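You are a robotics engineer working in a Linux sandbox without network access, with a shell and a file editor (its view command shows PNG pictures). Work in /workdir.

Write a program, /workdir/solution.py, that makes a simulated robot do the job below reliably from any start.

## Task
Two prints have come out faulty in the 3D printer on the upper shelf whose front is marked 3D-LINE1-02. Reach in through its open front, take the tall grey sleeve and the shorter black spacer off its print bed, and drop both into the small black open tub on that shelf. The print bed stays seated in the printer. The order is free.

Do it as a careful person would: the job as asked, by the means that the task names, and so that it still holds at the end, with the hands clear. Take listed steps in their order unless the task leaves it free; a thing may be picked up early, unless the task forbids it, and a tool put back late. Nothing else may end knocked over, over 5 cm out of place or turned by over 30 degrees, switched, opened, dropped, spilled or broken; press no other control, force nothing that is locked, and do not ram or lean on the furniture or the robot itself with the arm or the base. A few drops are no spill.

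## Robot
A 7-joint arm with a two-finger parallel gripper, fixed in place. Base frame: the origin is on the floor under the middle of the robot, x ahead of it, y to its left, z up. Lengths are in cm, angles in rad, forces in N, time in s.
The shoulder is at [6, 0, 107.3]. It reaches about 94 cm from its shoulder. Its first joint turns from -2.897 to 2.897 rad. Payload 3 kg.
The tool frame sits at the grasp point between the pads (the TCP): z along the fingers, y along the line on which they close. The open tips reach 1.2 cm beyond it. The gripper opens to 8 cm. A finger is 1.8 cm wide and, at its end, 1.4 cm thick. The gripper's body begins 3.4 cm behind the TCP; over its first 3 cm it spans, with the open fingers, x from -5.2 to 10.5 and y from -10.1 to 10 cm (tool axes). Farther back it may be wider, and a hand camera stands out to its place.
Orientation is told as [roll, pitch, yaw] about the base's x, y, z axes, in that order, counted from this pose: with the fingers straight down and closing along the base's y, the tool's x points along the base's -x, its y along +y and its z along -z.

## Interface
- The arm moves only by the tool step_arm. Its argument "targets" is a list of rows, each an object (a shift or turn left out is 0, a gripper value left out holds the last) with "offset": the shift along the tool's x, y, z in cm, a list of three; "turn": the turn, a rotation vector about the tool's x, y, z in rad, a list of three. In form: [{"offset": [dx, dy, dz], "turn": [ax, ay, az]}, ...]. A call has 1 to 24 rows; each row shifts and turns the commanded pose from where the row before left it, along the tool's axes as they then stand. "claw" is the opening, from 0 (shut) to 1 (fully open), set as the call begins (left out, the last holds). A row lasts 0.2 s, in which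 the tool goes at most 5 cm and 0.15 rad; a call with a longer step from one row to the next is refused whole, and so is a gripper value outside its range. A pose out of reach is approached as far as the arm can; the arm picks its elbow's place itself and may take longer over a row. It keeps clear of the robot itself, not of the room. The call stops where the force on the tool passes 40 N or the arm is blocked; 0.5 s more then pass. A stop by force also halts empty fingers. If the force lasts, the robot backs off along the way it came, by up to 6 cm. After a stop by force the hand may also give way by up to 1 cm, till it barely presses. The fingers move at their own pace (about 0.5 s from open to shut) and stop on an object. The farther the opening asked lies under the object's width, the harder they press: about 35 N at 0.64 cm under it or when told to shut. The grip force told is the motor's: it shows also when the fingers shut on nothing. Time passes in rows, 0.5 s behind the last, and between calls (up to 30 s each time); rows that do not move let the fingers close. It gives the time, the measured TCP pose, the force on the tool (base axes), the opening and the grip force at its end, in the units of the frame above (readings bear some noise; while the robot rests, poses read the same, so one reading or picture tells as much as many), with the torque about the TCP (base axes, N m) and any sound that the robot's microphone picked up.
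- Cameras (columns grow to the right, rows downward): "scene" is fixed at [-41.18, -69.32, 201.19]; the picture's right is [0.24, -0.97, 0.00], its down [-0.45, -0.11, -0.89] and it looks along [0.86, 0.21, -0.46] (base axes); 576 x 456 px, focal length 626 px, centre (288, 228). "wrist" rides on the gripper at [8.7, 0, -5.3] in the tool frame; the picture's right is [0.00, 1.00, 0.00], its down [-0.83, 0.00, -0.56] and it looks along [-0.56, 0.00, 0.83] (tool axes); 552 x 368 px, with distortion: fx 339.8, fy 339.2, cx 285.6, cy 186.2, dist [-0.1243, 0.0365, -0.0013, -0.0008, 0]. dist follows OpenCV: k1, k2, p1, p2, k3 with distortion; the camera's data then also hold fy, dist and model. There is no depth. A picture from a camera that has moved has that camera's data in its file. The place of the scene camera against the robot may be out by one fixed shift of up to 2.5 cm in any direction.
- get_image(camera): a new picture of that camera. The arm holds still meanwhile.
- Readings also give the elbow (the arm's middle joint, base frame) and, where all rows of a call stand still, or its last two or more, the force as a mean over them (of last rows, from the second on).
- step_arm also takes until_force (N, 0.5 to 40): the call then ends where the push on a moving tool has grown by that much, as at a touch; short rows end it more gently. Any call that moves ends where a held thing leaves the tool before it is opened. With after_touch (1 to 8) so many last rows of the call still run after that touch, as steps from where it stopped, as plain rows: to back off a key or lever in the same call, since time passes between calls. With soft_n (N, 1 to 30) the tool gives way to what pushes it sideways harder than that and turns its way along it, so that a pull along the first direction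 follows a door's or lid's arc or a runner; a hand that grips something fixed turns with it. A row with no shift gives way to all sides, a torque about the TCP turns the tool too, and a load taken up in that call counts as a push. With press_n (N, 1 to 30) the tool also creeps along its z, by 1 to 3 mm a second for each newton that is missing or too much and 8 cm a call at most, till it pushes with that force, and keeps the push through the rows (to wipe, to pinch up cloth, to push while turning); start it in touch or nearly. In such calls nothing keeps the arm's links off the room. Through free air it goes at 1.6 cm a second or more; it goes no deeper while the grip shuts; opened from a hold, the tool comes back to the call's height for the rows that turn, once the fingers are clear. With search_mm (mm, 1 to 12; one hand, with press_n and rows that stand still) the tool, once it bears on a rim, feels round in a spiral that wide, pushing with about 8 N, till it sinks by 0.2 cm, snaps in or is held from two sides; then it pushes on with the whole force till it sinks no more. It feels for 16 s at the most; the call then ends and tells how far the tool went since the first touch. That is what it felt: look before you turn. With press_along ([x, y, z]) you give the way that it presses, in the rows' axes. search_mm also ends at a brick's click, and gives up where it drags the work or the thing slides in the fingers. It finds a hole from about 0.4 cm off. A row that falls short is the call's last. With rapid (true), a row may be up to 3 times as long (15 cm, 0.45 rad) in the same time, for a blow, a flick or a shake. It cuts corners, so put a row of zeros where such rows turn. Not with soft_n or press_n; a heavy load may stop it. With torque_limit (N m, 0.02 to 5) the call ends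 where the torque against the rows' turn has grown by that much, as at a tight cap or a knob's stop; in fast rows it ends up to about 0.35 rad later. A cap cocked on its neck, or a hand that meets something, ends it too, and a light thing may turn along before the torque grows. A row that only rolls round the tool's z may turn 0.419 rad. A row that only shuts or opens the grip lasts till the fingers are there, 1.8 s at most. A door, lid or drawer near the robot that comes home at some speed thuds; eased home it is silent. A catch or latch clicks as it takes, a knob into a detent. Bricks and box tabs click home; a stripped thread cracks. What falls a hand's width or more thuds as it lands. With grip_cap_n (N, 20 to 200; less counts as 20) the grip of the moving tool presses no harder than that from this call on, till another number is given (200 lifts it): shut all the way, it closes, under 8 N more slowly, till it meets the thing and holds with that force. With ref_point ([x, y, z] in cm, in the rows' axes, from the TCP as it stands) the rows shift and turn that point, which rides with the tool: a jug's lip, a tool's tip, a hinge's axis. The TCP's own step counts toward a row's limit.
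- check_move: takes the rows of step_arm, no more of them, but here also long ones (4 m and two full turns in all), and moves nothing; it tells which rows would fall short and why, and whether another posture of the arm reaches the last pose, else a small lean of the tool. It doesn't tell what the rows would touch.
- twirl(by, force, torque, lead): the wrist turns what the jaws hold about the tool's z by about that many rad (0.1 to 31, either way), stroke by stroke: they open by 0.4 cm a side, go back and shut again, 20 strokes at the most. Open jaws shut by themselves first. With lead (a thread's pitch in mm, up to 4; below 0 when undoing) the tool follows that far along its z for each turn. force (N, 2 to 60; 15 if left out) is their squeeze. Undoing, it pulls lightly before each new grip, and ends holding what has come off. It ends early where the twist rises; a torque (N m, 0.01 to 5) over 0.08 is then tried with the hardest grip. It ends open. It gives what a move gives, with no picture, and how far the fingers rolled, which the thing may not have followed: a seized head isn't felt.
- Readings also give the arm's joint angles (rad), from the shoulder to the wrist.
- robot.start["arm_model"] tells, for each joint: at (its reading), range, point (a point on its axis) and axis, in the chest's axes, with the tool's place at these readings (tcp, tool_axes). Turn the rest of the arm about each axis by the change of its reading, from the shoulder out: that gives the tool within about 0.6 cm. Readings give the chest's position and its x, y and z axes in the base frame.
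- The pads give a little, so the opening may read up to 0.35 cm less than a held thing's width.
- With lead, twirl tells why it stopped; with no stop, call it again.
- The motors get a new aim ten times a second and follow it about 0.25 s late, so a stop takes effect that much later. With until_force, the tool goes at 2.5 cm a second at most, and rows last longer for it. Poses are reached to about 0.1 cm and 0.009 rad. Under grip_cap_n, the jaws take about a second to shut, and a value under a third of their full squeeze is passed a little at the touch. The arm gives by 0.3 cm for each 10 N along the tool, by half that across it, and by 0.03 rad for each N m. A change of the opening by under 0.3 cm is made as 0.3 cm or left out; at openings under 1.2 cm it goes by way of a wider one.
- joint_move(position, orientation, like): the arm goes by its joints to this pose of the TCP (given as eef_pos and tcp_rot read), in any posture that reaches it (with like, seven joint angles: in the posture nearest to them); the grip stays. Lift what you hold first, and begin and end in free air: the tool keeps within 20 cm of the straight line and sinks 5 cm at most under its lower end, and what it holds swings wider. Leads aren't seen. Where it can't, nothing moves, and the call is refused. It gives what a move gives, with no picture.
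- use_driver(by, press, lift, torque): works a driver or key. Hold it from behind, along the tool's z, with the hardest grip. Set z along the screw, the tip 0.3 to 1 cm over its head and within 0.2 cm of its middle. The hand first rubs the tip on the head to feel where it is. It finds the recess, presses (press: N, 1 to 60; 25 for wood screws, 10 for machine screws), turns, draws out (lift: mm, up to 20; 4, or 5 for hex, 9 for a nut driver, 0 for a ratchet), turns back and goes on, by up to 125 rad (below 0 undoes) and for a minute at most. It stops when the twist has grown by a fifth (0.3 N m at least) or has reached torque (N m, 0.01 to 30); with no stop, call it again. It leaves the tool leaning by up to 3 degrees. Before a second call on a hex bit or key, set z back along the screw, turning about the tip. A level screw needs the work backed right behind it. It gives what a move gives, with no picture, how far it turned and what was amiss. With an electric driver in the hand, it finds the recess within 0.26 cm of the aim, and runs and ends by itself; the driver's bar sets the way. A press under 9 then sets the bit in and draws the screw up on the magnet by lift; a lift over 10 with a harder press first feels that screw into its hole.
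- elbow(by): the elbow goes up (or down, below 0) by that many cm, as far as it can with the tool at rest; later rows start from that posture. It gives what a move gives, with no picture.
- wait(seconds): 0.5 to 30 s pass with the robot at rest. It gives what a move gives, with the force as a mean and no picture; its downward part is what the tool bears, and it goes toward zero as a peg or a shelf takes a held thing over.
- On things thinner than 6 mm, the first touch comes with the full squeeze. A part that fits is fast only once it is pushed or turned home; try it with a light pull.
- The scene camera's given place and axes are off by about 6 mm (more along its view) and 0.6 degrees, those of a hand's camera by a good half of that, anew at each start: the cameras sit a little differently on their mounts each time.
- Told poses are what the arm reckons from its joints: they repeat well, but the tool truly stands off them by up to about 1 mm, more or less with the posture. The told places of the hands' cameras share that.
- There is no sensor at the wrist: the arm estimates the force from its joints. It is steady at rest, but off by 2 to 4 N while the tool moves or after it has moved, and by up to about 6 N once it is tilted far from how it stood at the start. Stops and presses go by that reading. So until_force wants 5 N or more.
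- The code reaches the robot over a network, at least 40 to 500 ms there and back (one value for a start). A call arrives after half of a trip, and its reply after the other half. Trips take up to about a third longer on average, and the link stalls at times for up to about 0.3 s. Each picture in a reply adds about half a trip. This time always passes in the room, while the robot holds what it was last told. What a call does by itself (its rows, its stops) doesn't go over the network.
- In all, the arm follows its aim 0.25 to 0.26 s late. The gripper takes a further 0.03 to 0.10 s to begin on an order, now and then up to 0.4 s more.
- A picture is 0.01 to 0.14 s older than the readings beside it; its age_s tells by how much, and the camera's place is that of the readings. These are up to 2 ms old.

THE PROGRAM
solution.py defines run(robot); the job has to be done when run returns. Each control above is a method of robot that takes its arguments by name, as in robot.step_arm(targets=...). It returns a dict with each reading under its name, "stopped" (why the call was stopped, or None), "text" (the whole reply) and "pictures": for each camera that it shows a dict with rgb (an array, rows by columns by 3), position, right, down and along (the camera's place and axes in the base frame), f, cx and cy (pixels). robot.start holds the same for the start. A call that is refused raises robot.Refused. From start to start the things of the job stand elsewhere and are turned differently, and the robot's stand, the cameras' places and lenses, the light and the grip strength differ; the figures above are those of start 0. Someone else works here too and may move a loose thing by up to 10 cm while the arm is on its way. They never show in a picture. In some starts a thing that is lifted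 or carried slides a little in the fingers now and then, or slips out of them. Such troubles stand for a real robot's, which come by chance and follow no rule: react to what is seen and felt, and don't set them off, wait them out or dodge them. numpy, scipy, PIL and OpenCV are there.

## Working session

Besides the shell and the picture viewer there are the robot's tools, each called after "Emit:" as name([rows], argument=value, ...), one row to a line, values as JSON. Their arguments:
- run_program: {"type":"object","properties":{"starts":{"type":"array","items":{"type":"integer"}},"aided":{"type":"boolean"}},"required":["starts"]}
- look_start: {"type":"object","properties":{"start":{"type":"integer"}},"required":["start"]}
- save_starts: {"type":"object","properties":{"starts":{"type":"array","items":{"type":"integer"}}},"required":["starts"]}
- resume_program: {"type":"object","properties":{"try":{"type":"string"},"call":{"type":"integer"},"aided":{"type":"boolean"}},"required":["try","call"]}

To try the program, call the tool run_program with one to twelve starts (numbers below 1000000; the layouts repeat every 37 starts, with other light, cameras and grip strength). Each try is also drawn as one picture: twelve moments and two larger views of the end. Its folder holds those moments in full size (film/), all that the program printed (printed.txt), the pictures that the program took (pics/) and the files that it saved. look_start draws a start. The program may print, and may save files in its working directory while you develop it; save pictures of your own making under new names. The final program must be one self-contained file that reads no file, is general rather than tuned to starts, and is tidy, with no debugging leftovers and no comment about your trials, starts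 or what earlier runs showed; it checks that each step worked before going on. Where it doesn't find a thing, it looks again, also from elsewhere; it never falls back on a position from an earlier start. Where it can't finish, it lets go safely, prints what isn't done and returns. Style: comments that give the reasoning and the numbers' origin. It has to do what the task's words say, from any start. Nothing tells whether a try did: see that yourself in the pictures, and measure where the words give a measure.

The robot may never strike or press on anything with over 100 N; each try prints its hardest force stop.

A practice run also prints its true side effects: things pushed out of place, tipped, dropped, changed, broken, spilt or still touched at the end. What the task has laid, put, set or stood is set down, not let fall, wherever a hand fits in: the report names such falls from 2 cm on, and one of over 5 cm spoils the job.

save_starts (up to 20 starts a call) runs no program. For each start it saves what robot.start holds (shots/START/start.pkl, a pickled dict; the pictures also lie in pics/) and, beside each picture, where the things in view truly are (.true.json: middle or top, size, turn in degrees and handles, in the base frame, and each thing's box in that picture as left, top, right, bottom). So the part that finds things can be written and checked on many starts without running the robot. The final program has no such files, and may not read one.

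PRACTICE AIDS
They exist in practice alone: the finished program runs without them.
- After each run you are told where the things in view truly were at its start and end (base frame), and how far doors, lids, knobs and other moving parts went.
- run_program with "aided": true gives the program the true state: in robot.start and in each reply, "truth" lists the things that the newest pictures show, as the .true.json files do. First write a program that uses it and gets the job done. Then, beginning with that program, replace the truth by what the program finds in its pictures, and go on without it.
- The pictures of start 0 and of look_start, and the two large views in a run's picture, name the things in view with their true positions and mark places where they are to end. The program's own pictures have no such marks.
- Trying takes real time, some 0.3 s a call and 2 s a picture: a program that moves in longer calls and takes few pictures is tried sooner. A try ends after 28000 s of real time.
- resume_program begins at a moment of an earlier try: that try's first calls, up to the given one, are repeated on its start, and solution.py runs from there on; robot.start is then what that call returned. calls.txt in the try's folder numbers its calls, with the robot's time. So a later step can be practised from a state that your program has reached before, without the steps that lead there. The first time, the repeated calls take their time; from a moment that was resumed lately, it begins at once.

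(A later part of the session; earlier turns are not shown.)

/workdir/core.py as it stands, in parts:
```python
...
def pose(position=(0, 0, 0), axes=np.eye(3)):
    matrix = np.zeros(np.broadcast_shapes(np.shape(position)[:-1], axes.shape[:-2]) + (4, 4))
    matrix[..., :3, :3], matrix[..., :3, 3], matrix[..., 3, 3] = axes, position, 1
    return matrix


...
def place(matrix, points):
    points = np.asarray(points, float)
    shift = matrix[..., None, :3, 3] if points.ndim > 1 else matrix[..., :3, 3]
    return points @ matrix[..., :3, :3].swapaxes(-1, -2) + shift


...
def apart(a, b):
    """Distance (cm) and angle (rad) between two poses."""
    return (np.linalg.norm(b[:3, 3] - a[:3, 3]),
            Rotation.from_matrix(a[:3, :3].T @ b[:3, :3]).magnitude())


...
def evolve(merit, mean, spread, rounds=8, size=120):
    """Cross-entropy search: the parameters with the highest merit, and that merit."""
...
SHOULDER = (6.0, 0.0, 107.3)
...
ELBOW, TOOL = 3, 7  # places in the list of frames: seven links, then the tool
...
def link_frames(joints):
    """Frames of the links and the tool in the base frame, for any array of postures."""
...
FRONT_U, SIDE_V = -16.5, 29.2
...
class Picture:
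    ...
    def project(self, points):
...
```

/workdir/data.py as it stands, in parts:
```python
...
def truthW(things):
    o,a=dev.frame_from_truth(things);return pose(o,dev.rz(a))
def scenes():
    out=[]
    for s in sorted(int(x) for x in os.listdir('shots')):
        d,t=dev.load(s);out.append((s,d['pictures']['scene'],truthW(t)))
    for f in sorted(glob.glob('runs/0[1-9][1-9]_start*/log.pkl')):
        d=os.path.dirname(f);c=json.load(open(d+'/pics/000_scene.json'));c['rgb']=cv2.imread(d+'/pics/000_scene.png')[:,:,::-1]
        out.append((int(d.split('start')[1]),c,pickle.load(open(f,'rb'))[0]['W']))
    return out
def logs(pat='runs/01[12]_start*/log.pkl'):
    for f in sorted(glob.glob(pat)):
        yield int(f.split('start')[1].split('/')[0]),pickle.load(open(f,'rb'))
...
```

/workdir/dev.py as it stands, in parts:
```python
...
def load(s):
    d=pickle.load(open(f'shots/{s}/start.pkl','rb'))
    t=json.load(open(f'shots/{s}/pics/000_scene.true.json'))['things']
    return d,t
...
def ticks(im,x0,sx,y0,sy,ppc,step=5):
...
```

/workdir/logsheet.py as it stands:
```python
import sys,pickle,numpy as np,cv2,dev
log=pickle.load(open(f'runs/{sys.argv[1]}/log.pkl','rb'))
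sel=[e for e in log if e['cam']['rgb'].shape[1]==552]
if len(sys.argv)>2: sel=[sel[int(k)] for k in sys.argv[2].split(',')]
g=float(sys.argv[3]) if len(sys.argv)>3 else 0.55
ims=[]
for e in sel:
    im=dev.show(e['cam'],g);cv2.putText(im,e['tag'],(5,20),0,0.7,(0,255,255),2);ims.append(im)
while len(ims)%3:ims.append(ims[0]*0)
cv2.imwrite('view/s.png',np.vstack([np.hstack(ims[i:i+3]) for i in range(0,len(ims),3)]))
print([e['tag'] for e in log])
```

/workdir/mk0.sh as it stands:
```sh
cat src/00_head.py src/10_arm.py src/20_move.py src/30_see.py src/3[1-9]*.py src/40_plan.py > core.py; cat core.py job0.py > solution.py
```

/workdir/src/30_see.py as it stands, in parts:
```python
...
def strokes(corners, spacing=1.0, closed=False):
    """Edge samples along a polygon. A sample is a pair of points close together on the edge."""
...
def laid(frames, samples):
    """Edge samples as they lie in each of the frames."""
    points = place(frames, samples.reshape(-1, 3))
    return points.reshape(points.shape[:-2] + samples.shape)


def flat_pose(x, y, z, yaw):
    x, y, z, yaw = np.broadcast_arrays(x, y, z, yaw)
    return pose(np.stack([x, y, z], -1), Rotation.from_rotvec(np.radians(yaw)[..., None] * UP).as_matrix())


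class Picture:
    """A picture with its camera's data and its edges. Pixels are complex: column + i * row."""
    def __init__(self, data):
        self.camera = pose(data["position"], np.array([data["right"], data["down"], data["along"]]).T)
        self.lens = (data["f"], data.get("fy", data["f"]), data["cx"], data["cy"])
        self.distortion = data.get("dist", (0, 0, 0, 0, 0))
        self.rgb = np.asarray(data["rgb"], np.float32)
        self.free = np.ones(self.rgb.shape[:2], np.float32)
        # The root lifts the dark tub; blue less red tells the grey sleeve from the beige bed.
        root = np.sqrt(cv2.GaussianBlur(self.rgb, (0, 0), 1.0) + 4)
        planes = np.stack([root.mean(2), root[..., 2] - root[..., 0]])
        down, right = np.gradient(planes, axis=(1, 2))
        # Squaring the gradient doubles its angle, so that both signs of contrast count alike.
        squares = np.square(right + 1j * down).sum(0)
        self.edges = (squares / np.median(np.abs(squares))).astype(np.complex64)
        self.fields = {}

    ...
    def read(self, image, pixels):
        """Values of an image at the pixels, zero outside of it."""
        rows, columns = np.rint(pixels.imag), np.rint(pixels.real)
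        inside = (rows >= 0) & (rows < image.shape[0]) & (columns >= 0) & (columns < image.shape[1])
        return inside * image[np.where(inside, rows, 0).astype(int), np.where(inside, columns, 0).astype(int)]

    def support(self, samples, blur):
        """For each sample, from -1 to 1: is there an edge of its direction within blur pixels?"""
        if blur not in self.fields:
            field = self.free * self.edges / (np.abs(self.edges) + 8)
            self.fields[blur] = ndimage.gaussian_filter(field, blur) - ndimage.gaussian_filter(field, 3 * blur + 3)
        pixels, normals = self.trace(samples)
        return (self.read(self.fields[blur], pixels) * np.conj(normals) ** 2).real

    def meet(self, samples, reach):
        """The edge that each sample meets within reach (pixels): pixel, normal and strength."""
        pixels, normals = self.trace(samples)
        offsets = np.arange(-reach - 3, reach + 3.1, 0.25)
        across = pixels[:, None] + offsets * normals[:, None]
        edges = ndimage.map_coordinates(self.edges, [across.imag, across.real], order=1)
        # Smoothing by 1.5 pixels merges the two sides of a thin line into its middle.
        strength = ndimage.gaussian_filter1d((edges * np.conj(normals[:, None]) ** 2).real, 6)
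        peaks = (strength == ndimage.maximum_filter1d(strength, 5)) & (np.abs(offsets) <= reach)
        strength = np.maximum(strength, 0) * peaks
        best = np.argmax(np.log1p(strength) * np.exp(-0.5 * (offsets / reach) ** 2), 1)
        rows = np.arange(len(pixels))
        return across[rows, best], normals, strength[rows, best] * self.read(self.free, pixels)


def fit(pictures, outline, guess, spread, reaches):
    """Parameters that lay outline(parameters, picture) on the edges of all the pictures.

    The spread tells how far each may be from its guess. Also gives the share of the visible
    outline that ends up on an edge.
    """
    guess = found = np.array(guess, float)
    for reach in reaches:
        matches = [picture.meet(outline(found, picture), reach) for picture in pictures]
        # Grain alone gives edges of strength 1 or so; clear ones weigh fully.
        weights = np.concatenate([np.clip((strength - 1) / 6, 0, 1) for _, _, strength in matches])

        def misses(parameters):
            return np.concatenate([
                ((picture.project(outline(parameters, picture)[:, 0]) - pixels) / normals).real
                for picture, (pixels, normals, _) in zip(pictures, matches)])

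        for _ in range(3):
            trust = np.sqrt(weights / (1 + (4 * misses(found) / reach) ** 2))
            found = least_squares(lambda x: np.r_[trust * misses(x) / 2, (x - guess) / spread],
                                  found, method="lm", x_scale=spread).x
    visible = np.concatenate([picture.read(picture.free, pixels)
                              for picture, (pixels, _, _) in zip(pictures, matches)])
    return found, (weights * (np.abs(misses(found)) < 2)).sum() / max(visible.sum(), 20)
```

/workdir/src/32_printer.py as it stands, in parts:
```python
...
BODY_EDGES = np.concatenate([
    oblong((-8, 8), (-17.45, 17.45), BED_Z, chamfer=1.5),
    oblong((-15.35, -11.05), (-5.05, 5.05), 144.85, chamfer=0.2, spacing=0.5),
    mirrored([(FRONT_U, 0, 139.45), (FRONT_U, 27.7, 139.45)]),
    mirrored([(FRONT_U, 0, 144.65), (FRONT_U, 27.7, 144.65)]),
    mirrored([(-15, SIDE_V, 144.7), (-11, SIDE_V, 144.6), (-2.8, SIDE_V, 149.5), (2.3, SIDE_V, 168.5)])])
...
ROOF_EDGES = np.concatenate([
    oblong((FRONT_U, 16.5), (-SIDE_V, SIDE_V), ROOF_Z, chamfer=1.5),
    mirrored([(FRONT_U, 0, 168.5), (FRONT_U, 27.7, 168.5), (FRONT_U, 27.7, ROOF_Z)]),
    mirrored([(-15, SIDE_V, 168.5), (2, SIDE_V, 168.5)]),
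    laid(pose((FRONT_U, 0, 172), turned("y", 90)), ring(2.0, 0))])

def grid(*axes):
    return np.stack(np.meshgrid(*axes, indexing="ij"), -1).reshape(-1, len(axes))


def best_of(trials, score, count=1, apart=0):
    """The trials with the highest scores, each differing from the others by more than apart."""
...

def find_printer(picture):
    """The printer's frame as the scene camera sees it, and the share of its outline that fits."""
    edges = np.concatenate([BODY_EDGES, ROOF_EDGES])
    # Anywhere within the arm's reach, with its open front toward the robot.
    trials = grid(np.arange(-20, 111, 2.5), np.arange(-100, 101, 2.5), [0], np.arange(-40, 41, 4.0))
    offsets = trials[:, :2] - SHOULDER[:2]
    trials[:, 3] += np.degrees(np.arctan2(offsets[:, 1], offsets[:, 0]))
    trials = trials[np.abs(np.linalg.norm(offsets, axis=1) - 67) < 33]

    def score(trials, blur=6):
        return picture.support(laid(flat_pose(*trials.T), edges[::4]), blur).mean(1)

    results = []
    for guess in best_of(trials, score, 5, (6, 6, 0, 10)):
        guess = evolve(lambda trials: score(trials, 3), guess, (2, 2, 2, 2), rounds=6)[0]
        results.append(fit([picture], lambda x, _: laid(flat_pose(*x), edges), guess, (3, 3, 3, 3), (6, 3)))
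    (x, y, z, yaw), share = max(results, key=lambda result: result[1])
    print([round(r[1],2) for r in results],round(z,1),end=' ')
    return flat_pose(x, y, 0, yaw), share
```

View /workdir/view/s.png

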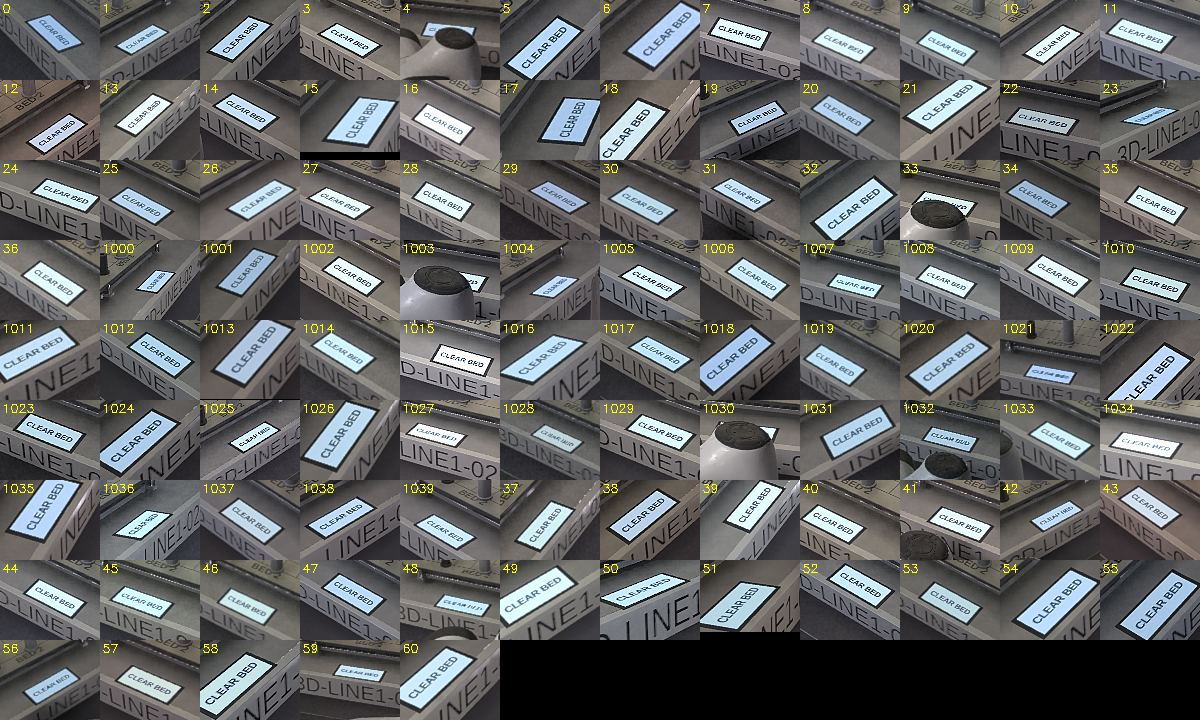

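```bash
cd /workdir && python - <<'E'
import re
s=open('src/32_printer.py').read()
i=s.index('def find_printer')
s=s[:i]+'''def find_printer(picture):
    """The printer's frame as the scene camera sees it, and the share of its outline that fits."""
    edges = np.concatenate([BODY_EDGES, ROOF_EDGES])
    # Anywhere within the arm's reach, with its open front toward the robot. The height is free
    # because the camera's given place may be out by 3 cm.
    trials = grid(np.arange(-20, 111, 2.5), np.arange(-100, 101, 2.5), [-1.5, 1.5], np.arange(-36, 37, 4.0))
    offsets = trials[:, :2] - SHOULDER[:2]
    trials[:, 3] += np.degrees(np.arctan2(offsets[:, 1], offsets[:, 0]))
    trials = trials[np.abs(np.linalg.norm(offsets, axis=1) - 65) < 30]

    def score(trials, blur=6):
        return picture.support(laid(flat_pose(*trials.T), edges[::4]), blur).mean(1)

    guesses = [evolve(lambda trials: score(trials, 3), guess, (2, 2, 1.5, 2), rounds=6)
               for guess in best_of(trials, score, 24, (5, 5, 5, 8))]
    guesses.sort(key=lambda guess: -guess[1])
    results = [fit([picture], lambda x, _: laid(flat_pose(*x), edges), guess, (3, 3, 3, 3), (6, 3))
               for guess, _ in guesses[:5]]
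    (x, y, z, yaw), share = max(results, key=lambda result: result[1])
    DBG[:]=[guesses,results]
    return flat_pose(x, y, 0, yaw), share
DBG=[]
'''
open('src/32_printer.py','w').write(s)
s=open('src/30_see.py').read()
s=s.replace('''    visible = np.concatenate([picture.read(picture.free, pixels)
                              for picture, (pixels, _, _) in zip(pictures, matches)])
    return found, (weights * (np.abs(misses(found)) < 2)).sum() / max(visible.sum(), 20)''','''    return found, (weights * (np.abs(misses(found)) < 2)).mean()''').replace('''Also gives the share of the visible
    outline that ends up on an edge.''','''Also gives the share of the
    outline that ends up on an edge.''')
open('src/30_see.py','w').write(s)
E
cat > t4.py <<'E'
from data import *
import time,sys
np.set_printoptions(suppress=True,precision=1,linewidth=200)
for s,c,W in scenes()[int(sys.argv[1])::2]:
    t=time.time();p=Picture(c);F,sh=find_printer(p);D=np.linalg.inv(W)@F
    g,r=DBG
    ok=lambda x:np.linalg.norm(x[:2]-W[:2,3])<7 and abs(x[3]-np.degrees(np.arctan2(W[1,0],W[0,0])))<6
    print(s,D[:2,3],'%.1f share %.2f  %.1fs'%(np.degrees(np.arctan2(D[1,0],D[0,0])),sh,time.time()-t),'sup good %.2f bad %.2f'%(max([v for x,v in g if ok(x)]+[0]),max([v for x,v in g if not ok(x)]+[0])),'n',sum(ok(x) for x,v in g),'badshare %.2f'%max([v for x,v in r if not ok(x)]+[0]),flush=True)
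E
sh mk0.sh; export OMP_NUM_THREADS=1; python t4.py 0 > p1.txt & python t4.py 1 > p2.txt; wait; cat p1.txt p2.txt | sort -n
```

```text
0 [0.7 0.3] 0.3 share 0.62  3.3s sup good 0.17 bad 0.18 n 2 badshare 0.44
1 [1.4 1.2] 0.6 share 0.85  3.2s sup good 0.25 bad 0.15 n 10 badshare 0.00
2 [1.9 0.1] -0.2 share 0.65  3.2s sup good 0.21 bad 0.17 n 6 badshare 0.00
3 [0.  0.5] -0.7 share 0.84  3.3s sup good 0.27 bad 0.14 n 9 badshare 0.00
4 [2.7 1.2] 0.9 share 0.73  3.1s sup good 0.23 bad 0.14 n 5 badshare 0.00
5 [-0.6  1.9] 0.4 share 0.55  3.1s sup good 0.17 bad 0.17 n 2 badshare 0.43
6 [-0.8 -2.2] -0.5 share 0.44  3.1s sup good 0.15 bad 0.13 n 4 badshare 0.36
7 [-0.4  2.2] 0.1 share 0.76  3.0s sup good 0.26 bad 0.15 n 5 badshare 0.00
8 [-1.5  0.6] 0.6 share 0.78  3.1s sup good 0.23 bad 0.13 n 7 badshare 0.00
9 [-1.7 -0.3] 0.3 share 0.79  2.9s sup good 0.27 bad 0.17 n 6 badshare 0.00
10 [-0.8  0.3] 0.1 share 0.77  3.0s sup good 0.23 bad 0.13 n 6 badshare 0.00
11 [-0.4  1.8] -0.6 share 0.89  2.8s sup good 0.31 bad 0.18 n 9 badshare 0.00
12 [-2.1  0.8] 0.0 share 0.68  2.9s sup good 0.23 bad 0.15 n 3 badshare 0.44
13 [ 1.9 -0.7] -0.4 share 0.69  2.9s sup good 0.20 bad 0.14 n 4 badshare 0.31
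14 [1.2 2.4] -0.2 share 0.86  2.9s sup good 0.26 bad 0.13 n 10 badshare 0.00
15 [-1.3 -0.3] 0.6 share 0.52  2.9s sup good 0.18 bad 0.15 n 1 badshare 0.40
16 [-0.9  1. ] -0.2 share 0.74  2.8s sup good 0.22 bad 0.14 n 4 badshare 0.49
17 [-2.4 -0.1] -0.0 share 0.47  2.9s sup good 0.18 bad 0.15 n 1 badshare 0.41
18 [1.2 3.7] 0.1 share 0.38  3.1s sup good 0.14 bad 0.09 n 3 badshare 0.25
19 [ 0.7 -1.6] 0.0 share 0.75  3.0s sup good 0.21 bad 0.12 n 3 badshare 0.47
20 [-0.4  1.9] 0.1 share 0.73  3.1s sup good 0.25 bad 0.13 n 4 badshare 0.46
21 [ 2.2 -1.7] 0.5 share 0.58  3.0s sup good 0.20 bad 0.12 n 7 badshare 0.00
22 [-0.   1.5] -0.5 share 0.68  3.0s sup good 0.25 bad 0.13 n 8 badshare 0.00
23 [ 0.4 -0.8] 0.5 share 0.63  2.9s sup good 0.26 bad 0.19 n 8 badshare 0.00
24 [ 2.3 -1.6] -0.1 share 0.80  3.0s sup good 0.27 bad 0.17 n 7 badshare 0.00
25 [-2.2  0.3] 0.0 share 0.76  2.9s sup good 0.26 bad 0.13 n 7 badshare 0.00
26 [-1.7 -0.8] 0.7 share 0.71  3.0s sup good 0.25 bad 0.16 n 9 badshare 0.00
27 [-1.9  0.7] -0.6 share 0.86  3.0s sup good 0.30 bad 0.15 n 8 badshare 0.00
28 [-0.8  1.3] -0.6 share 0.78  3.0s sup good 0.21 bad 0.12 n 4 badshare 0.50
29 [2.1 0.6] 1.0 share 0.70  3.1s sup good 0.21 bad 0.16 n 6 badshare 0.00
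30 [-2.2  0.2] 0.2 share 0.87  3.0s sup good 0.26 bad 0.14 n 7 badshare 0.00
31 [-0.5  1.2] -1.5 share 0.83  2.9s sup good 0.24 bad 0.13 n 8 badshare 0.00
32 [-1.9  0.8] -0.1 share 0.53  2.9s sup good 0.17 bad 0.15 n 5 badshare 0.39
33 [-1.1  0.6] -1.1 share 0.80  2.9s sup good 0.25 bad 0.14 n 11 badshare 0.00
34 [-0.8  2.4] -0.2 share 0.82  2.9s sup good 0.28 bad 0.13 n 11 badshare 0.00
35 [-0.  -1.3] 0.3 share 0.70  2.9s sup good 0.22 bad 0.13 n 5 badshare 0.50
36 [ 0.1 -0.5] -0.3 share 0.71  2.8s sup good 0.22 bad 0.11 n 4 badshare 0.43
37 [0.1 1.4] 0.1 share 0.60  3.0s sup good 0.17 bad 0.15 n 4 badshare 0.41
38 [ 1.8 -0. ] -0.2 share 0.52  3.0s sup good 0.18 bad 0.15 n 4 badshare 0.40
39 [ 0.3 -1.9] 0.5 share 0.64  2.9s sup good 0.20 bad 0.17 n 3 badshare 0.47
40 [-2.7  1.7] 0.6 share 0.63  3.0s sup good 0.21 bad 0.13 n 6 badshare 0.00
41 [ 0.5 -1.6] -0.3 share 0.69  3.0s sup good 0.23 bad 0.11 n 7 badshare 0.00
42 [-0.5 -1.5] -0.5 share 0.79  3.0s sup good 0.25 bad 0.16 n 10 badshare 0.00
43 [0.8 1.2] -0.3 share 0.77  2.9s sup good 0.25 bad 0.13 n 5 badshare 0.00
44 [1.1 0. ] -0.0 share 0.80  3.0s sup good 0.22 bad 0.12 n 5 badshare 0.00
45 [-0.6  1.7] -0.3 share 0.75  3.0s sup good 0.24 bad 0.13 n 8 badshare 0.00
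46 [-1.2  0.2] 0.3 share 0.75  2.9s sup good 0.22 bad 0.12 n 5 badshare 0.48
47 [1.7 1. ] -0.2 share 0.82  3.0s sup good 0.25 bad 0.14 n 4 badshare 0.46
48 [ 0.1 -2.5] 1.3 share 0.75  3.0s sup good 0.25 bad 0.15 n 8 badshare 0.00
49 [2.  1.5] 0.9 share 0.56  3.0s sup good 0.19 bad 0.14 n 6 badshare 0.00
50 [ 1.5 -0.3] 0.8 share 0.45  3.0s sup good 0.17 bad 0.13 n 5 badshare 0.38
51 [0.4 1.9] 0.3 share 0.49  2.9s sup good 0.16 bad 0.14 n 2 badshare 0.36
52 [3.  0.6] -0.2 share 0.76  3.1s sup good 0.21 bad 0.11 n 4 badshare 0.45
53 [-0.7 -0.4] 0.3 share 0.74  3.0s sup good 0.22 bad 0.13 n 3 badshare 0.51
54 [-1.4  0.4] 0.3 share 0.56  2.9s sup good 0.20 bad 0.11 n 5 badshare 0.37
55 [-1.6  0.2] -0.3 share 0.51  3.0s sup good 0.17 bad 0.09 n 2 badshare 0.35
56 [-0.7  0.4] -1.0 share 0.77  3.2s sup good 0.24 bad 0.15 n 5 badshare 0.00
57 [-0.9 -0.2] 0.1 share 0.79  3.2s sup good 0.25 bad 0.18 n 7 badshare 0.00
58 [0.9 2.4] 0.6 share 0.54  2.8s sup good 0.17 bad 0.10 n 6 badshare 0.00
59 [ 0.  -1.9] -0.3 share 0.84  3.0s sup good 0.26 bad 0.15 n 6 badshare 0.00
60 [1.9 0.7] -0.3 share 0.53  2.9s sup good 0.19 bad 0.15 n 6 badshare 0.00
1000 [-1.1 -0.6] -1.2 share 0.83  2.9s sup good 0.25 bad 0.16 n 6 badshare 0.00
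1001 [ 1.6 -0.6] 1.1 share 0.55  2.9s sup good 0.19 bad 0.17 n 4 badshare 0.46
1002 [1.  0.6] -0.1 share 0.80  2.8s sup good 0.24 bad 0.13 n 5 badshare 0.48
1003 [-1.6 -1.4] -0.8 share 0.75  2.8s sup good 0.25 bad 0.15 n 7 badshare 0.00
1004 [-1.6  1.1] -0.2 share 0.79  2.9s sup good 0.25 bad 0.14 n 12 badshare 0.00
1005 [-1.2 -1.3] -0.4 share 0.85  2.9s sup good 0.28 bad 0.16 n 11 badshare 0.00
1006 [ 0.8 -0.8] -0.9 share 0.82  2.8s sup good 0.25 bad 0.14 n 4 badshare 0.48
1007 [-0.8 -1.5] -0.3 share 0.81  2.9s sup good 0.27 bad 0.16 n 5 badshare 0.00
1008 [-1.6  0.2] 0.3 share 0.78  2.9s sup good 0.28 bad 0.17 n 5 badshare 0.00
1009 [ 1.4 -0.3] 0.3 share 0.73  3.0s sup good 0.21 bad 0.12 n 6 badshare 0.00
1010 [-0.7 -1.2] 0.0 share 0.75  2.8s sup good 0.26 bad 0.16 n 8 badshare 0.00
1011 [2.  1.3] -0.0 share 0.56  2.9s sup good 0.17 bad 0.13 n 6 badshare 0.35
1012 [ 1.7 -0.6] -1.1 share 0.68  2.9s sup good 0.23 bad 0.13 n 4 badshare 0.41
1013 [ 0.8 -2.2] -1.0 share 0.55  3.0s sup good 0.19 bad 0.15 n 4 badshare 0.40
1014 [0.1 2.6] 0.6 share 0.66  2.9s sup good 0.20 bad 0.09 n 5 badshare 0.00
1015 [ 0.1 -2.1] 0.3 share 0.76  2.9s sup good 0.28 bad 0.17 n 3 badshare 0.50
1016 [-0.1  1.6] 0.6 share 0.53  2.9s sup good 0.20 bad 0.16 n 5 badshare 0.39
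1017 [ 1.5 -0.7] -0.4 share 0.86  2.8s sup good 0.26 bad 0.13 n 10 badshare 0.00
1018 [1.8 1.5] 0.3 share 0.50  2.9s sup good 0.17 bad 0.09 n 3 badshare 0.29
1019 [-2.4  1.9] 0.8 share 0.74  3.0s sup good 0.22 bad 0.12 n 4 badshare 0.53
1020 [ 0.5 -0.1] -0.2 share 0.46  3.0s sup good 0.16 bad 0.11 n 5 badshare 0.00
1021 [-3.9 -1.1] 0.7 share 0.69  2.9s sup good 0.25 bad 0.18 n 4 badshare 0.44
1022 [-24.5 -25.7] 10.4 share 0.40  2.9s sup good 0.14 bad 0.15 n 5 badshare 0.40
1023 [1.5 1.2] -0.0 share 0.74  2.9s sup good 0.23 bad 0.13 n 5 badshare 0.00
1024 [1.4 1. ] -0.5 share 0.54  2.9s sup good 0.17 bad 0.14 n 5 badshare 0.00
1025 [-0.6 -0.5] 0.5 share 0.82  2.9s sup good 0.22 bad 0.13 n 9 badshare 0.00
1026 [ 1.8 -0.5] -0.2 share 0.45  2.9s sup good 0.17 bad 0.14 n 4 badshare 0.40
1027 [-0.6  3.1] 0.1 share 0.87  3.0s sup good 0.30 bad 0.17 n 10 badshare 0.00
1028 [ 1.  -0.9] -0.4 share 0.75  2.9s sup good 0.20 bad 0.13 n 6 badshare 0.00
1029 [ 2.9 -0. ] 0.0 share 0.80  2.9s sup good 0.24 bad 0.16 n 8 badshare 0.00
1030 [-1.   0.9] 1.2 share 0.59  2.9s sup good 0.24 bad 0.16 n 7 badshare 0.37
1031 [ 0.6 -1.6] -0.4 share 0.58  3.0s sup good 0.18 bad 0.13 n 3 badshare 0.45
1032 [0.8 0.6] 0.8 share 0.76  3.0s sup good 0.22 bad 0.13 n 5 badshare 0.00
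1033 [ 1.  -1.3] -0.3 share 0.77  3.0s sup good 0.26 bad 0.14 n 9 badshare 0.00
1034 [-2. -0.] 0.5 share 0.81  2.9s sup good 0.28 bad 0.16 n 9 badshare 0.00
1035 [ 1.6 -1.9] 0.3 share 0.56  3.1s sup good 0.19 bad 0.11 n 2 badshare 0.32
1036 [0.1 2.6] -0.1 share 0.73  3.0s sup good 0.20 bad 0.17 n 8 badshare 0.00
1037 [-0.4 -0.4] 0.3 share 0.74  3.2s sup good 0.24 bad 0.13 n 5 badshare 0.00
1038 [ 2.5 -0.2] -0.5 share 0.69  3.0s sup good 0.23 bad 0.16 n 8 badshare 0.00
1039 [-2.  -0.5] 0.6 share 0.75  2.9s sup good 0.25 bad 0.14 n 8 badshare 0.00
```

```bash
cd /workdir && cat > t7.py <<'E'
from data import *
M=pickle.load(open('mounts.pkl','rb'))
def small(x):return pose(x[:3],Rotation.from_rotvec(np.radians(x[3:6])).as_matrix())
acc=[];ppc=30
vs,zs=np.meshgrid(16-np.arange(32*ppc)/ppc,144.5-np.arange(5*ppc)/ppc)
P=np.stack([vs*0+FRONT_U,vs,zs],-1)
for s,log in logs():
    e=log[0];p=Picture(e['cam']);p.camera=p.camera@small(M[s])
    q=p.project(place(e['W'],P.reshape(-1,3))).reshape(vs.shape)
    g=ndimage.map_coordinates(p.rgb.mean(2),[q.imag,q.real],order=1)
    g=g/np.median(g);g[(q.imag>283)]=np.nan;acc.append(g)
m=np.nanmedian(acc,0)
im=np.vstack([m,acc[0],acc[5],acc[9]]);im=cv2.cvtColor(np.clip(np.nan_to_num(im)*180,0,255).astype(np.uint8),cv2.COLOR_GRAY2BGR)
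dev.ticks(im,16,-1,144.5,-1,ppc,step=2)
cv2.imwrite('view/s.png',im);np.save('label.npy',m)
d=np.nan_to_num(m,nan=1)<0.72;cols=d[15:135].any(0);k=np.flatnonzero(np.diff(cols.astype(int)));print((16-k/ppc).round(2));rows=d[:,60:900].mean(1)>0.03;print(144.5-np.flatnonzero(np.diff(rows.astype(int)))/ppc)
E
OMP_NUM_THREADS=1 python t7.py 2>/dev/null
```

```text
[ 14.    12.    11.2    9.93   9.83   8.43   7.7    6.97   6.9    6.87
   6.     5.37   5.23   5.2    5.07   4.83   4.73   4.6    4.53   4.4
   4.33   4.2    4.13   4.07   3.2    2.8    1.9   -0.83  -1.67  -4.3
  -4.97  -7.03  -7.53  -8.73  -9.13 -11.47 -12.   -14.13]
[143.7        140.23333333 139.6       ]
```

View /workdir/view/s.png

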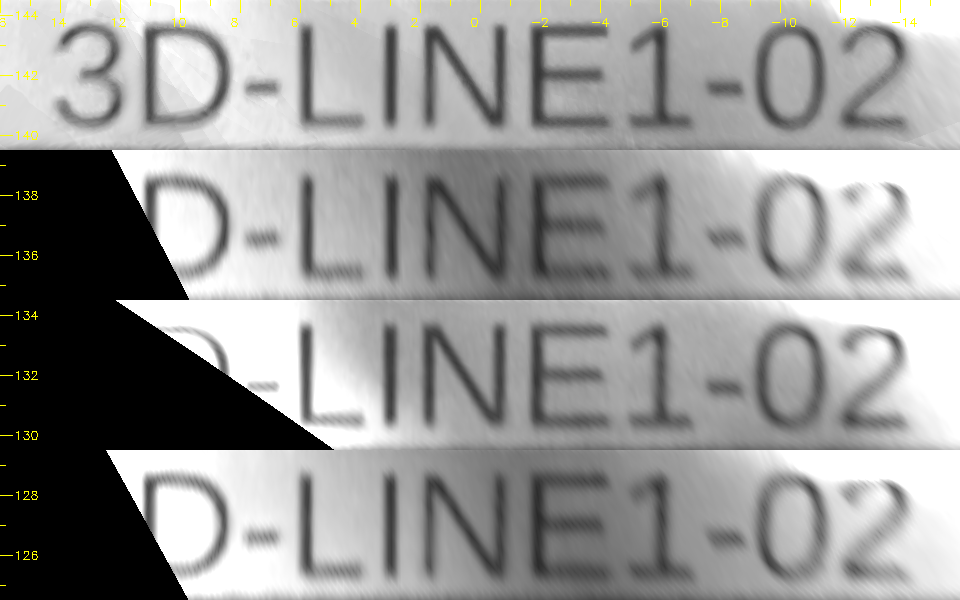

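```bash
cd /workdir && python - <<'E'
G={'3':[[(59,48),(72,32),(100,31),(116,45),(110,68),(85,75),(112,82),(119,102),(105,121),(75,122),(58,105)]],
'D':[[(150,122),(150,32),(190,32),(215,45),(225,75),(215,108),(190,122),(150,122)]],
'-':[[(246,88),(278,88)]],'L':[[(306,28),(306,121),(362,121)]],'I':[[(390,28),(390,125)]],
'N':[[(430,125),(430,30),(499,123),(499,28)]],'E':[[(607,32),(537,32),(537,121),(608,121)],[(537,75),(604,75)]],
'1':[[(635,46),(663,31),(663,121)],[(631,121),(691,121)]],'--':[[(708,88),(742,88)]],
'0':[[(791,29),(769,40),(762,76),(769,112),(791,124),(813,112),(820,76),(813,40),(791,29)]],
'2':[[(845,48),(858,32),(885,30),(900,48),(892,68),(858,98),(846,121),(906,121)]]}
for k,ls in G.items():
    x0=min(p[0] for l in ls for p in l)
    print(k,round(16-x0/30,2),[[(round((x-x0)/3),round((122-y)/3)) for x,y in l] for l in ls])
E
```

```text
3 14.07 [[(0, 25), (5, 30), (14, 30), (19, 26), (17, 18), (9, 16), (18, 13), (20, 7), (16, 0), (6, 0), (0, 6)]]
D 11.0 [[(0, 0), (0, 30), (13, 30), (22, 26), (25, 16), (22, 5), (13, 0), (0, 0)]]
- 7.8 [[(0, 11), (11, 11)]]
L 5.8 [[(0, 31), (0, 0), (19, 0)]]
I 3.0 [[(0, 31), (0, -1)]]
N 1.67 [[(0, -1), (0, 31), (23, 0), (23, 31)]]
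E -1.9 [[(23, 30), (0, 30), (0, 0), (24, 0)], [(0, 16), (22, 16)]]
1 -5.03 [[(1, 25), (11, 30), (11, 0)], [(0, 0), (20, 0)]]
-- -7.6 [[(0, 11), (11, 11)]]
0 -9.4 [[(10, 31), (2, 27), (0, 15), (2, 3), (10, -1), (17, 3), (19, 15), (17, 27), (10, 31)]]
2 -12.17 [[(0, 25), (4, 30), (13, 31), (18, 25), (16, 18), (4, 8), (0, 0), (20, 0)]]
```

```bash
cd /workdir && OMP_NUM_THREADS=1 python logsheet.py 011_start39 0,1,2,3,4,5,6,7,8,9,10,11 0.7
```

```text
['survey', 'tub1', 'tub2', 'bed', 'ready', 'half', 'at', 'lifted', 'pre', 'rel', 'dropped', 'after', 'bed', 'ready', 'bed', 'ready', 'half', 'at', 'lifted', 'pre', 'rel', 'dropped', 'after', 'tub3']
```

View /workdir/view/s.png

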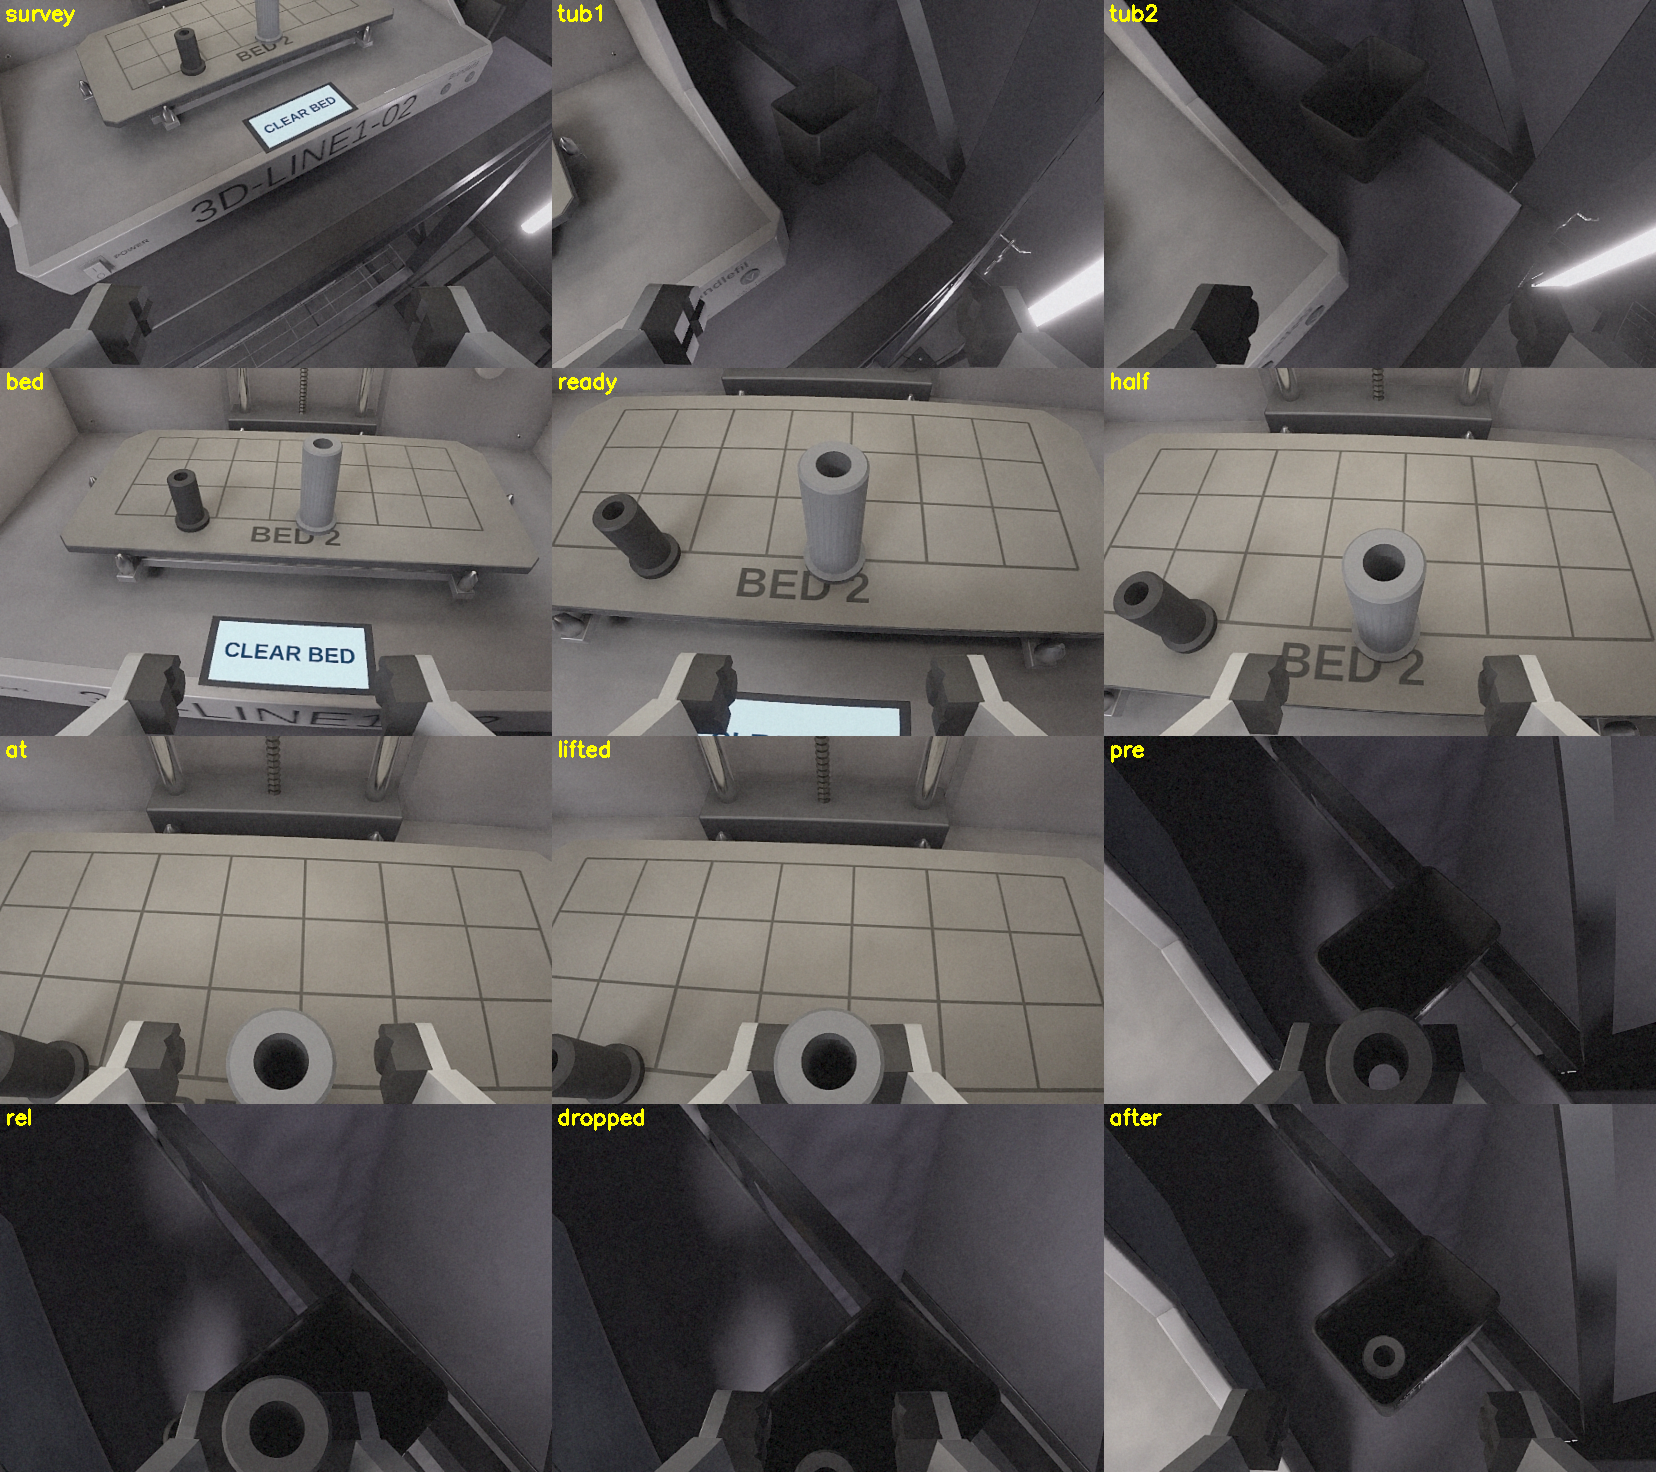

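```bash
cd /workdir && python - <<'E'
s=open('src/32_printer.py').read()
i=s.index('def grid(')
s=s[:i]+'''# The marking 3D-LINE1-02 on the base's front: where each sign begins (v), and its strokes in mm.
SIGNS = [
    (14.07, [(0, 25), (5, 30), (14, 30), (19, 26), (17, 18), (9, 16), (18, 13), (20, 7), (16, 0), (6, 0), (0, 6)]),
    (11.0, [(0, 0), (0, 30), (13, 30), (22, 26), (25, 16), (22, 5), (13, 0), (0, 0)]),
    (7.8, [(0, 11), (11, 11)]),
    (5.8, [(0, 31), (0, 0), (19, 0)]),
    (3.0, [(0, 31), (0, -1)]),
    (1.67, [(0, -1), (0, 31), (23, 0), (23, 31)]),
    (-1.9, [(23, 30), (0, 30), (0, 0), (24, 0)]), (-1.9, [(0, 16), (22, 16)]),
    (-5.03, [(1, 25), (11, 30), (11, 0)]), (-5.03, [(0, 0), (20, 0)]),
    (-7.6, [(0, 11), (11, 11)]),
    (-9.4, [(10, 31), (2, 27), (0, 15), (2, 3), (10, -1), (17, 3), (19, 15), (17, 27), (10, 31)]),
    (-12.17, [(0, 25), (4, 30), (13, 31), (18, 25), (16, 18), (4, 8), (0, 0), (20, 0)])]
MARKING = [strokes([(FRONT_U, v - x / 10, 140.43 + y / 10) for x, y in corners], 0.4) for v, corners in SIGNS]


def grid(*axes):
    return np.stack(np.meshgrid(*axes, indexing="ij"), -1).reshape(-1, len(axes))


def best_of(trials, score, count=1, apart=0):
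    """The trials with the highest scores, each differing from the others by more than apart."""
    scores = np.concatenate([score(trials[k:k + 2000]) for k in range(0, len(trials), 2000)])
    best = []
    for _ in range(count):
        best.append(trials[np.argmax(scores)])
        scores[(np.abs(trials - best[-1]) <= apart).all(1)] = -np.inf
    return best


def read_marking(picture, printer):
    """Shares of the marking's strokes that are darker than both sides: of all, and of the last 2."""
    samples = np.concatenate(MARKING)
    aside = 55 * np.cross(samples[:, 1] - samples[:, 0], (1, 0, 0))  # 0.55 cm, clear of the ink
    shifts = grid([0], *2 * [np.arange(-0.9, 1, 0.15)])[:, None]
    left, middle, right = (picture.sample(picture.grey, picture.project(place(printer, points + shifts)))
                           for points in (samples[:, 0] + aside, samples[:, 0], samples[:, 0] - aside))
    inked = (middle > 0) & (middle < 0.9 * np.minimum(left, right))
    inked = inked[inked.sum(1).argmax()]
    return inked.mean(), inked[-len(MARKING[-1]):].mean()


def find_printer(picture):
    """The printer's frame as the scene camera sees it, and how well outline and marking fit."""
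    edges = np.concatenate([BODY_EDGES, ROOF_EDGES])
    # Anywhere within the arm's reach, with its open front toward the robot. The height is free
    # because the camera's given place may be out by 3 cm.
    trials = grid(np.arange(-20, 111, 2.5), np.arange(-100, 101, 2.5), [-1.5, 1.5], np.arange(-36, 37, 4.0))
    offsets = trials[:, :2] - SHOULDER[:2]
    trials[:, 3] += np.degrees(np.arctan2(offsets[:, 1], offsets[:, 0]))
    trials = trials[np.abs(np.linalg.norm(offsets, axis=1) - 65) < 30]

    def score(trials, blur=6):
        return picture.support(laid(flat_pose(*trials.T), edges[::4]), blur).mean(1)

    guesses = [evolve(lambda trials: score(trials, 3), guess, (2, 2, 1.5, 2), rounds=6)
               for guess in best_of(trials, score, 30, (5, 5, 5, 8))]
    results = []
    for guess, _ in sorted(guesses, key=lambda guess: -guess[1])[:12]:
        found, share = fit([picture], lambda x, _: laid(flat_pose(*x), edges), guess, (3, 3, 3, 3), (6, 3))
        results.append((found, share + read_marking(picture, flat_pose(*found))[0]))
    (x, y, _, yaw), match = max(results, key=lambda result: result[1])
    DBG[:]=[guesses,results]
    return flat_pose(x, y, 0, yaw), match
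DBG=[]
'''
open('src/32_printer.py','w').write(s)
s=open('src/30_see.py').read()
s=s.replace('''        self.free = np.ones(''','''        self.grey = self.rgb.mean(2)
        self.free = np.ones(''')
s=s.replace('''    def support(self''','''    def sample(self, image, pixels):
        """The same between the pixels' middles."""
        return ndimage.map_coordinates(image, [pixels.imag, pixels.real], order=1)

    def support(self''')
s=s.replace("edges = ndimage.map_coordinates(self.edges, [across.imag, across.real], order=1)","edges = self.sample(self.edges, across)")
open('src/30_see.py','w').write(s)
E
sh mk0.sh; export OMP_NUM_THREADS=1; python t4.py 0 > p1.txt & python t4.py 1 > p2.txt; wait; cat p1.txt p2.txt | sed 's/\[.*\]//' | sort -k4 -n | head -24;  cat p1.txt p2.txt | awk '{print $NF}' | sort -n | tail -5; cat p1.txt p2.txt | grep -E '\[[^]]*([4-9]|[0-9][0-9])\.'
```

```text
1030  1.2 share 0.83  3.2s sup good 0.24 bad 0.16 n 7 badshare 0.52
1022  0.2 share 0.87  3.4s sup good 0.14 bad 0.15 n 5 badshare 0.53
18  0.1 share 0.91  3.3s sup good 0.14 bad 0.09 n 3 badshare 0.48
51  0.3 share 0.91  3.5s sup good 0.16 bad 0.14 n 2 badshare 0.42
17  -0.0 share 0.92  3.3s sup good 0.18 bad 0.15 n 1 badshare 0.48
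15  0.6 share 0.93  3.1s sup good 0.18 bad 0.15 n 2 badshare 0.46
4  0.9 share 0.99  3.2s sup good 0.23 bad 0.14 n 6 badshare 0.57
1026  -0.2 share 1.07  3.4s sup good 0.17 bad 0.14 n 5 badshare 0.47
6  -0.5 share 1.07  3.3s sup good 0.15 bad 0.13 n 4 badshare 0.53
1003  -0.9 share 1.09  3.2s sup good 0.25 bad 0.15 n 9 badshare 0.67
33  -1.1 share 1.10  3.2s sup good 0.25 bad 0.14 n 11 badshare 0.68
55  -0.3 share 1.11  3.5s sup good 0.17 bad 0.09 n 3 badshare 0.62
58  0.6 share 1.13  3.9s sup good 0.17 bad 0.10 n 8 badshare 0.64
1018  0.3 share 1.15  3.6s sup good 0.17 bad 0.09 n 3 badshare 0.54
32  -0.1 share 1.16  3.2s sup good 0.17 bad 0.15 n 5 badshare 0.69
60  -0.3 share 1.16  3.5s sup good 0.19 bad 0.15 n 6 badshare 0.59
1024  -0.5 share 1.17  3.2s sup good 0.17 bad 0.14 n 6 badshare 0.63
1013  -1.0 share 1.18  3.3s sup good 0.19 bad 0.15 n 4 badshare 0.56
1035  0.3 share 1.18  3.3s sup good 0.19 bad 0.11 n 3 badshare 0.66
5  0.4 share 1.20  3.1s sup good 0.17 bad 0.17 n 3 badshare 0.60
1020  -0.2 share 1.22  3.5s sup good 0.16 bad 0.11 n 6 badshare 0.55
54  0.3 share 1.22  3.3s sup good 0.20 bad 0.11 n 6 badshare 0.64
49  0.9 share 1.24  3.5s sup good 0.19 bad 0.14 n 7 badshare 0.66
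1011  -0.0 share 1.27  3.2s sup good 0.17 bad 0.13 n 6 badshare 0.72
0.87
0.87
0.88
0.89
0.90
```

```bash
cd /workdir && cat p1.txt p2.txt | sed 's/\[.*\]//' | awk '{print $4-$NF, $0}' | sort -n | head -8; cat p1.txt p2.txt | sed 's/\[.*\]//' | awk '{print $NF, $0}' | sort -n | tail -5
```

```text
0.31 1030  1.2 share 0.83  3.2s sup good 0.24 bad 0.16 n 7 badshare 0.52
0.34 1022  0.2 share 0.87  3.4s sup good 0.14 bad 0.15 n 5 badshare 0.53
0.42 1003  -0.9 share 1.09  3.2s sup good 0.25 bad 0.15 n 9 badshare 0.67
0.42 33  -1.1 share 1.10  3.2s sup good 0.25 bad 0.14 n 11 badshare 0.68
0.42 4  0.9 share 0.99  3.2s sup good 0.23 bad 0.14 n 6 badshare 0.57
0.43 18  0.1 share 0.91  3.3s sup good 0.14 bad 0.09 n 3 badshare 0.48
0.44 17  -0.0 share 0.92  3.3s sup good 0.18 bad 0.15 n 1 badshare 0.48
0.47 15  0.6 share 0.93  3.1s sup good 0.18 bad 0.15 n 2 badshare 0.46
0.87 1010  0.0 share 1.73  3.0s sup good 0.26 bad 0.16 n 8 badshare 0.87
0.87 1023  0.0 share 1.70  3.3s sup good 0.23 bad 0.13 n 5 badshare 0.87
0.88 1009  0.3 share 1.69  3.1s sup good 0.21 bad 0.12 n 6 badshare 0.88
0.89 9  0.3 share 1.75  3.3s sup good 0.27 bad 0.17 n 6 badshare 0.89
0.90 1008  0.2 share 1.75  3.2s sup good 0.28 bad 0.17 n 6 badshare 0.90
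```

```bash
cd /workdir && cat > t8.py <<'E'
from data import *
np.set_printoptions(suppress=True,precision=2,linewidth=200)
C=[];Z=[]
for s in sorted(int(x) for x in os.listdir('shots')):
    d,t=dev.load(s);C.append(np.r_[d['chest position'],d['arm_model']['point'][1]]);
    T=link_frames(np.array(d['joint angles']))[TOOL];Z.append(np.r_[T[:3,3]-d['eef_pos'],[x['centre'][2] for x in t if x['name']=='printed sleeve']])
    if s in(0,4,8,19,31,33,1003): print(s,d['eef_pos'],d['joint angles'],place(np.linalg.inv(truthW(t)),d['eef_pos']))
print(np.min(C,0),np.max(C,0),np.min(Z,0),np.max(Z,0))
print(d.keys(), d['pictures']['wrist'].keys())
E
OMP_NUM_THREADS=1 python t8.py
```

```text
0 [57.33, 0.49, 130.65] [0.01, -0.101, -0.002, 1.578, 0.0, 1.663, 0.01] [-36.29  44.43 130.65]
4 [18.63, -25.03, 130.63] [-0.894, -0.799, -0.112, 2.155, -0.082, 1.782, -0.99] [-32.87  -6.43 130.63]
8 [33.89, 2.4, 98.99] [0.012, -0.799, 0.086, 2.988, 0.077, 0.955, 0.03] [-17.61  11.    98.99]
19 [18.51, 37.17, 130.59] [1.121, -0.473, 0.089, 1.939, 0.04, 1.674, 1.204] [-32.99  15.77 130.59]
31 [18.62, -24.99, 130.65] [-0.895, -0.799, -0.11, 2.154, -0.082, 1.784, -0.99] [-32.88  -6.39 130.65]
33 [22.3, -22.77, 130.65] [-0.819, -0.794, -0.072, 2.155, -0.051, 1.78, -0.88] [-34.2   -9.17 130.65]
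1003 [18.66, -24.95, 130.62] [-0.894, -0.801, -0.11, 2.155, -0.08, 1.784, -0.988] [-32.84  -6.35 130.62]
[ -0.03  -0.01 107.28   6.     0.     0.  ] [  0.03   0.03 107.32   6.     0.     0.  ] [ -0.06  -0.08  -0.13 151.7 ] [  0.06   0.08   0.1  151.7 ]
dict_keys(['stopped', 'text', 'clock', 'eef_pos', 'tcp_rot', 'force', 'torque', 'grip_width', 'finger_force', 'joint angles', 'elbow', 'chest position', 'chest axes', 'pictures', 'arm_model']) dict_keys(['position', 'right', 'down', 'along', 'f', 'cx', 'cy', 'fy', 'dist', 'model', 'age_s', 'rgb'])
```

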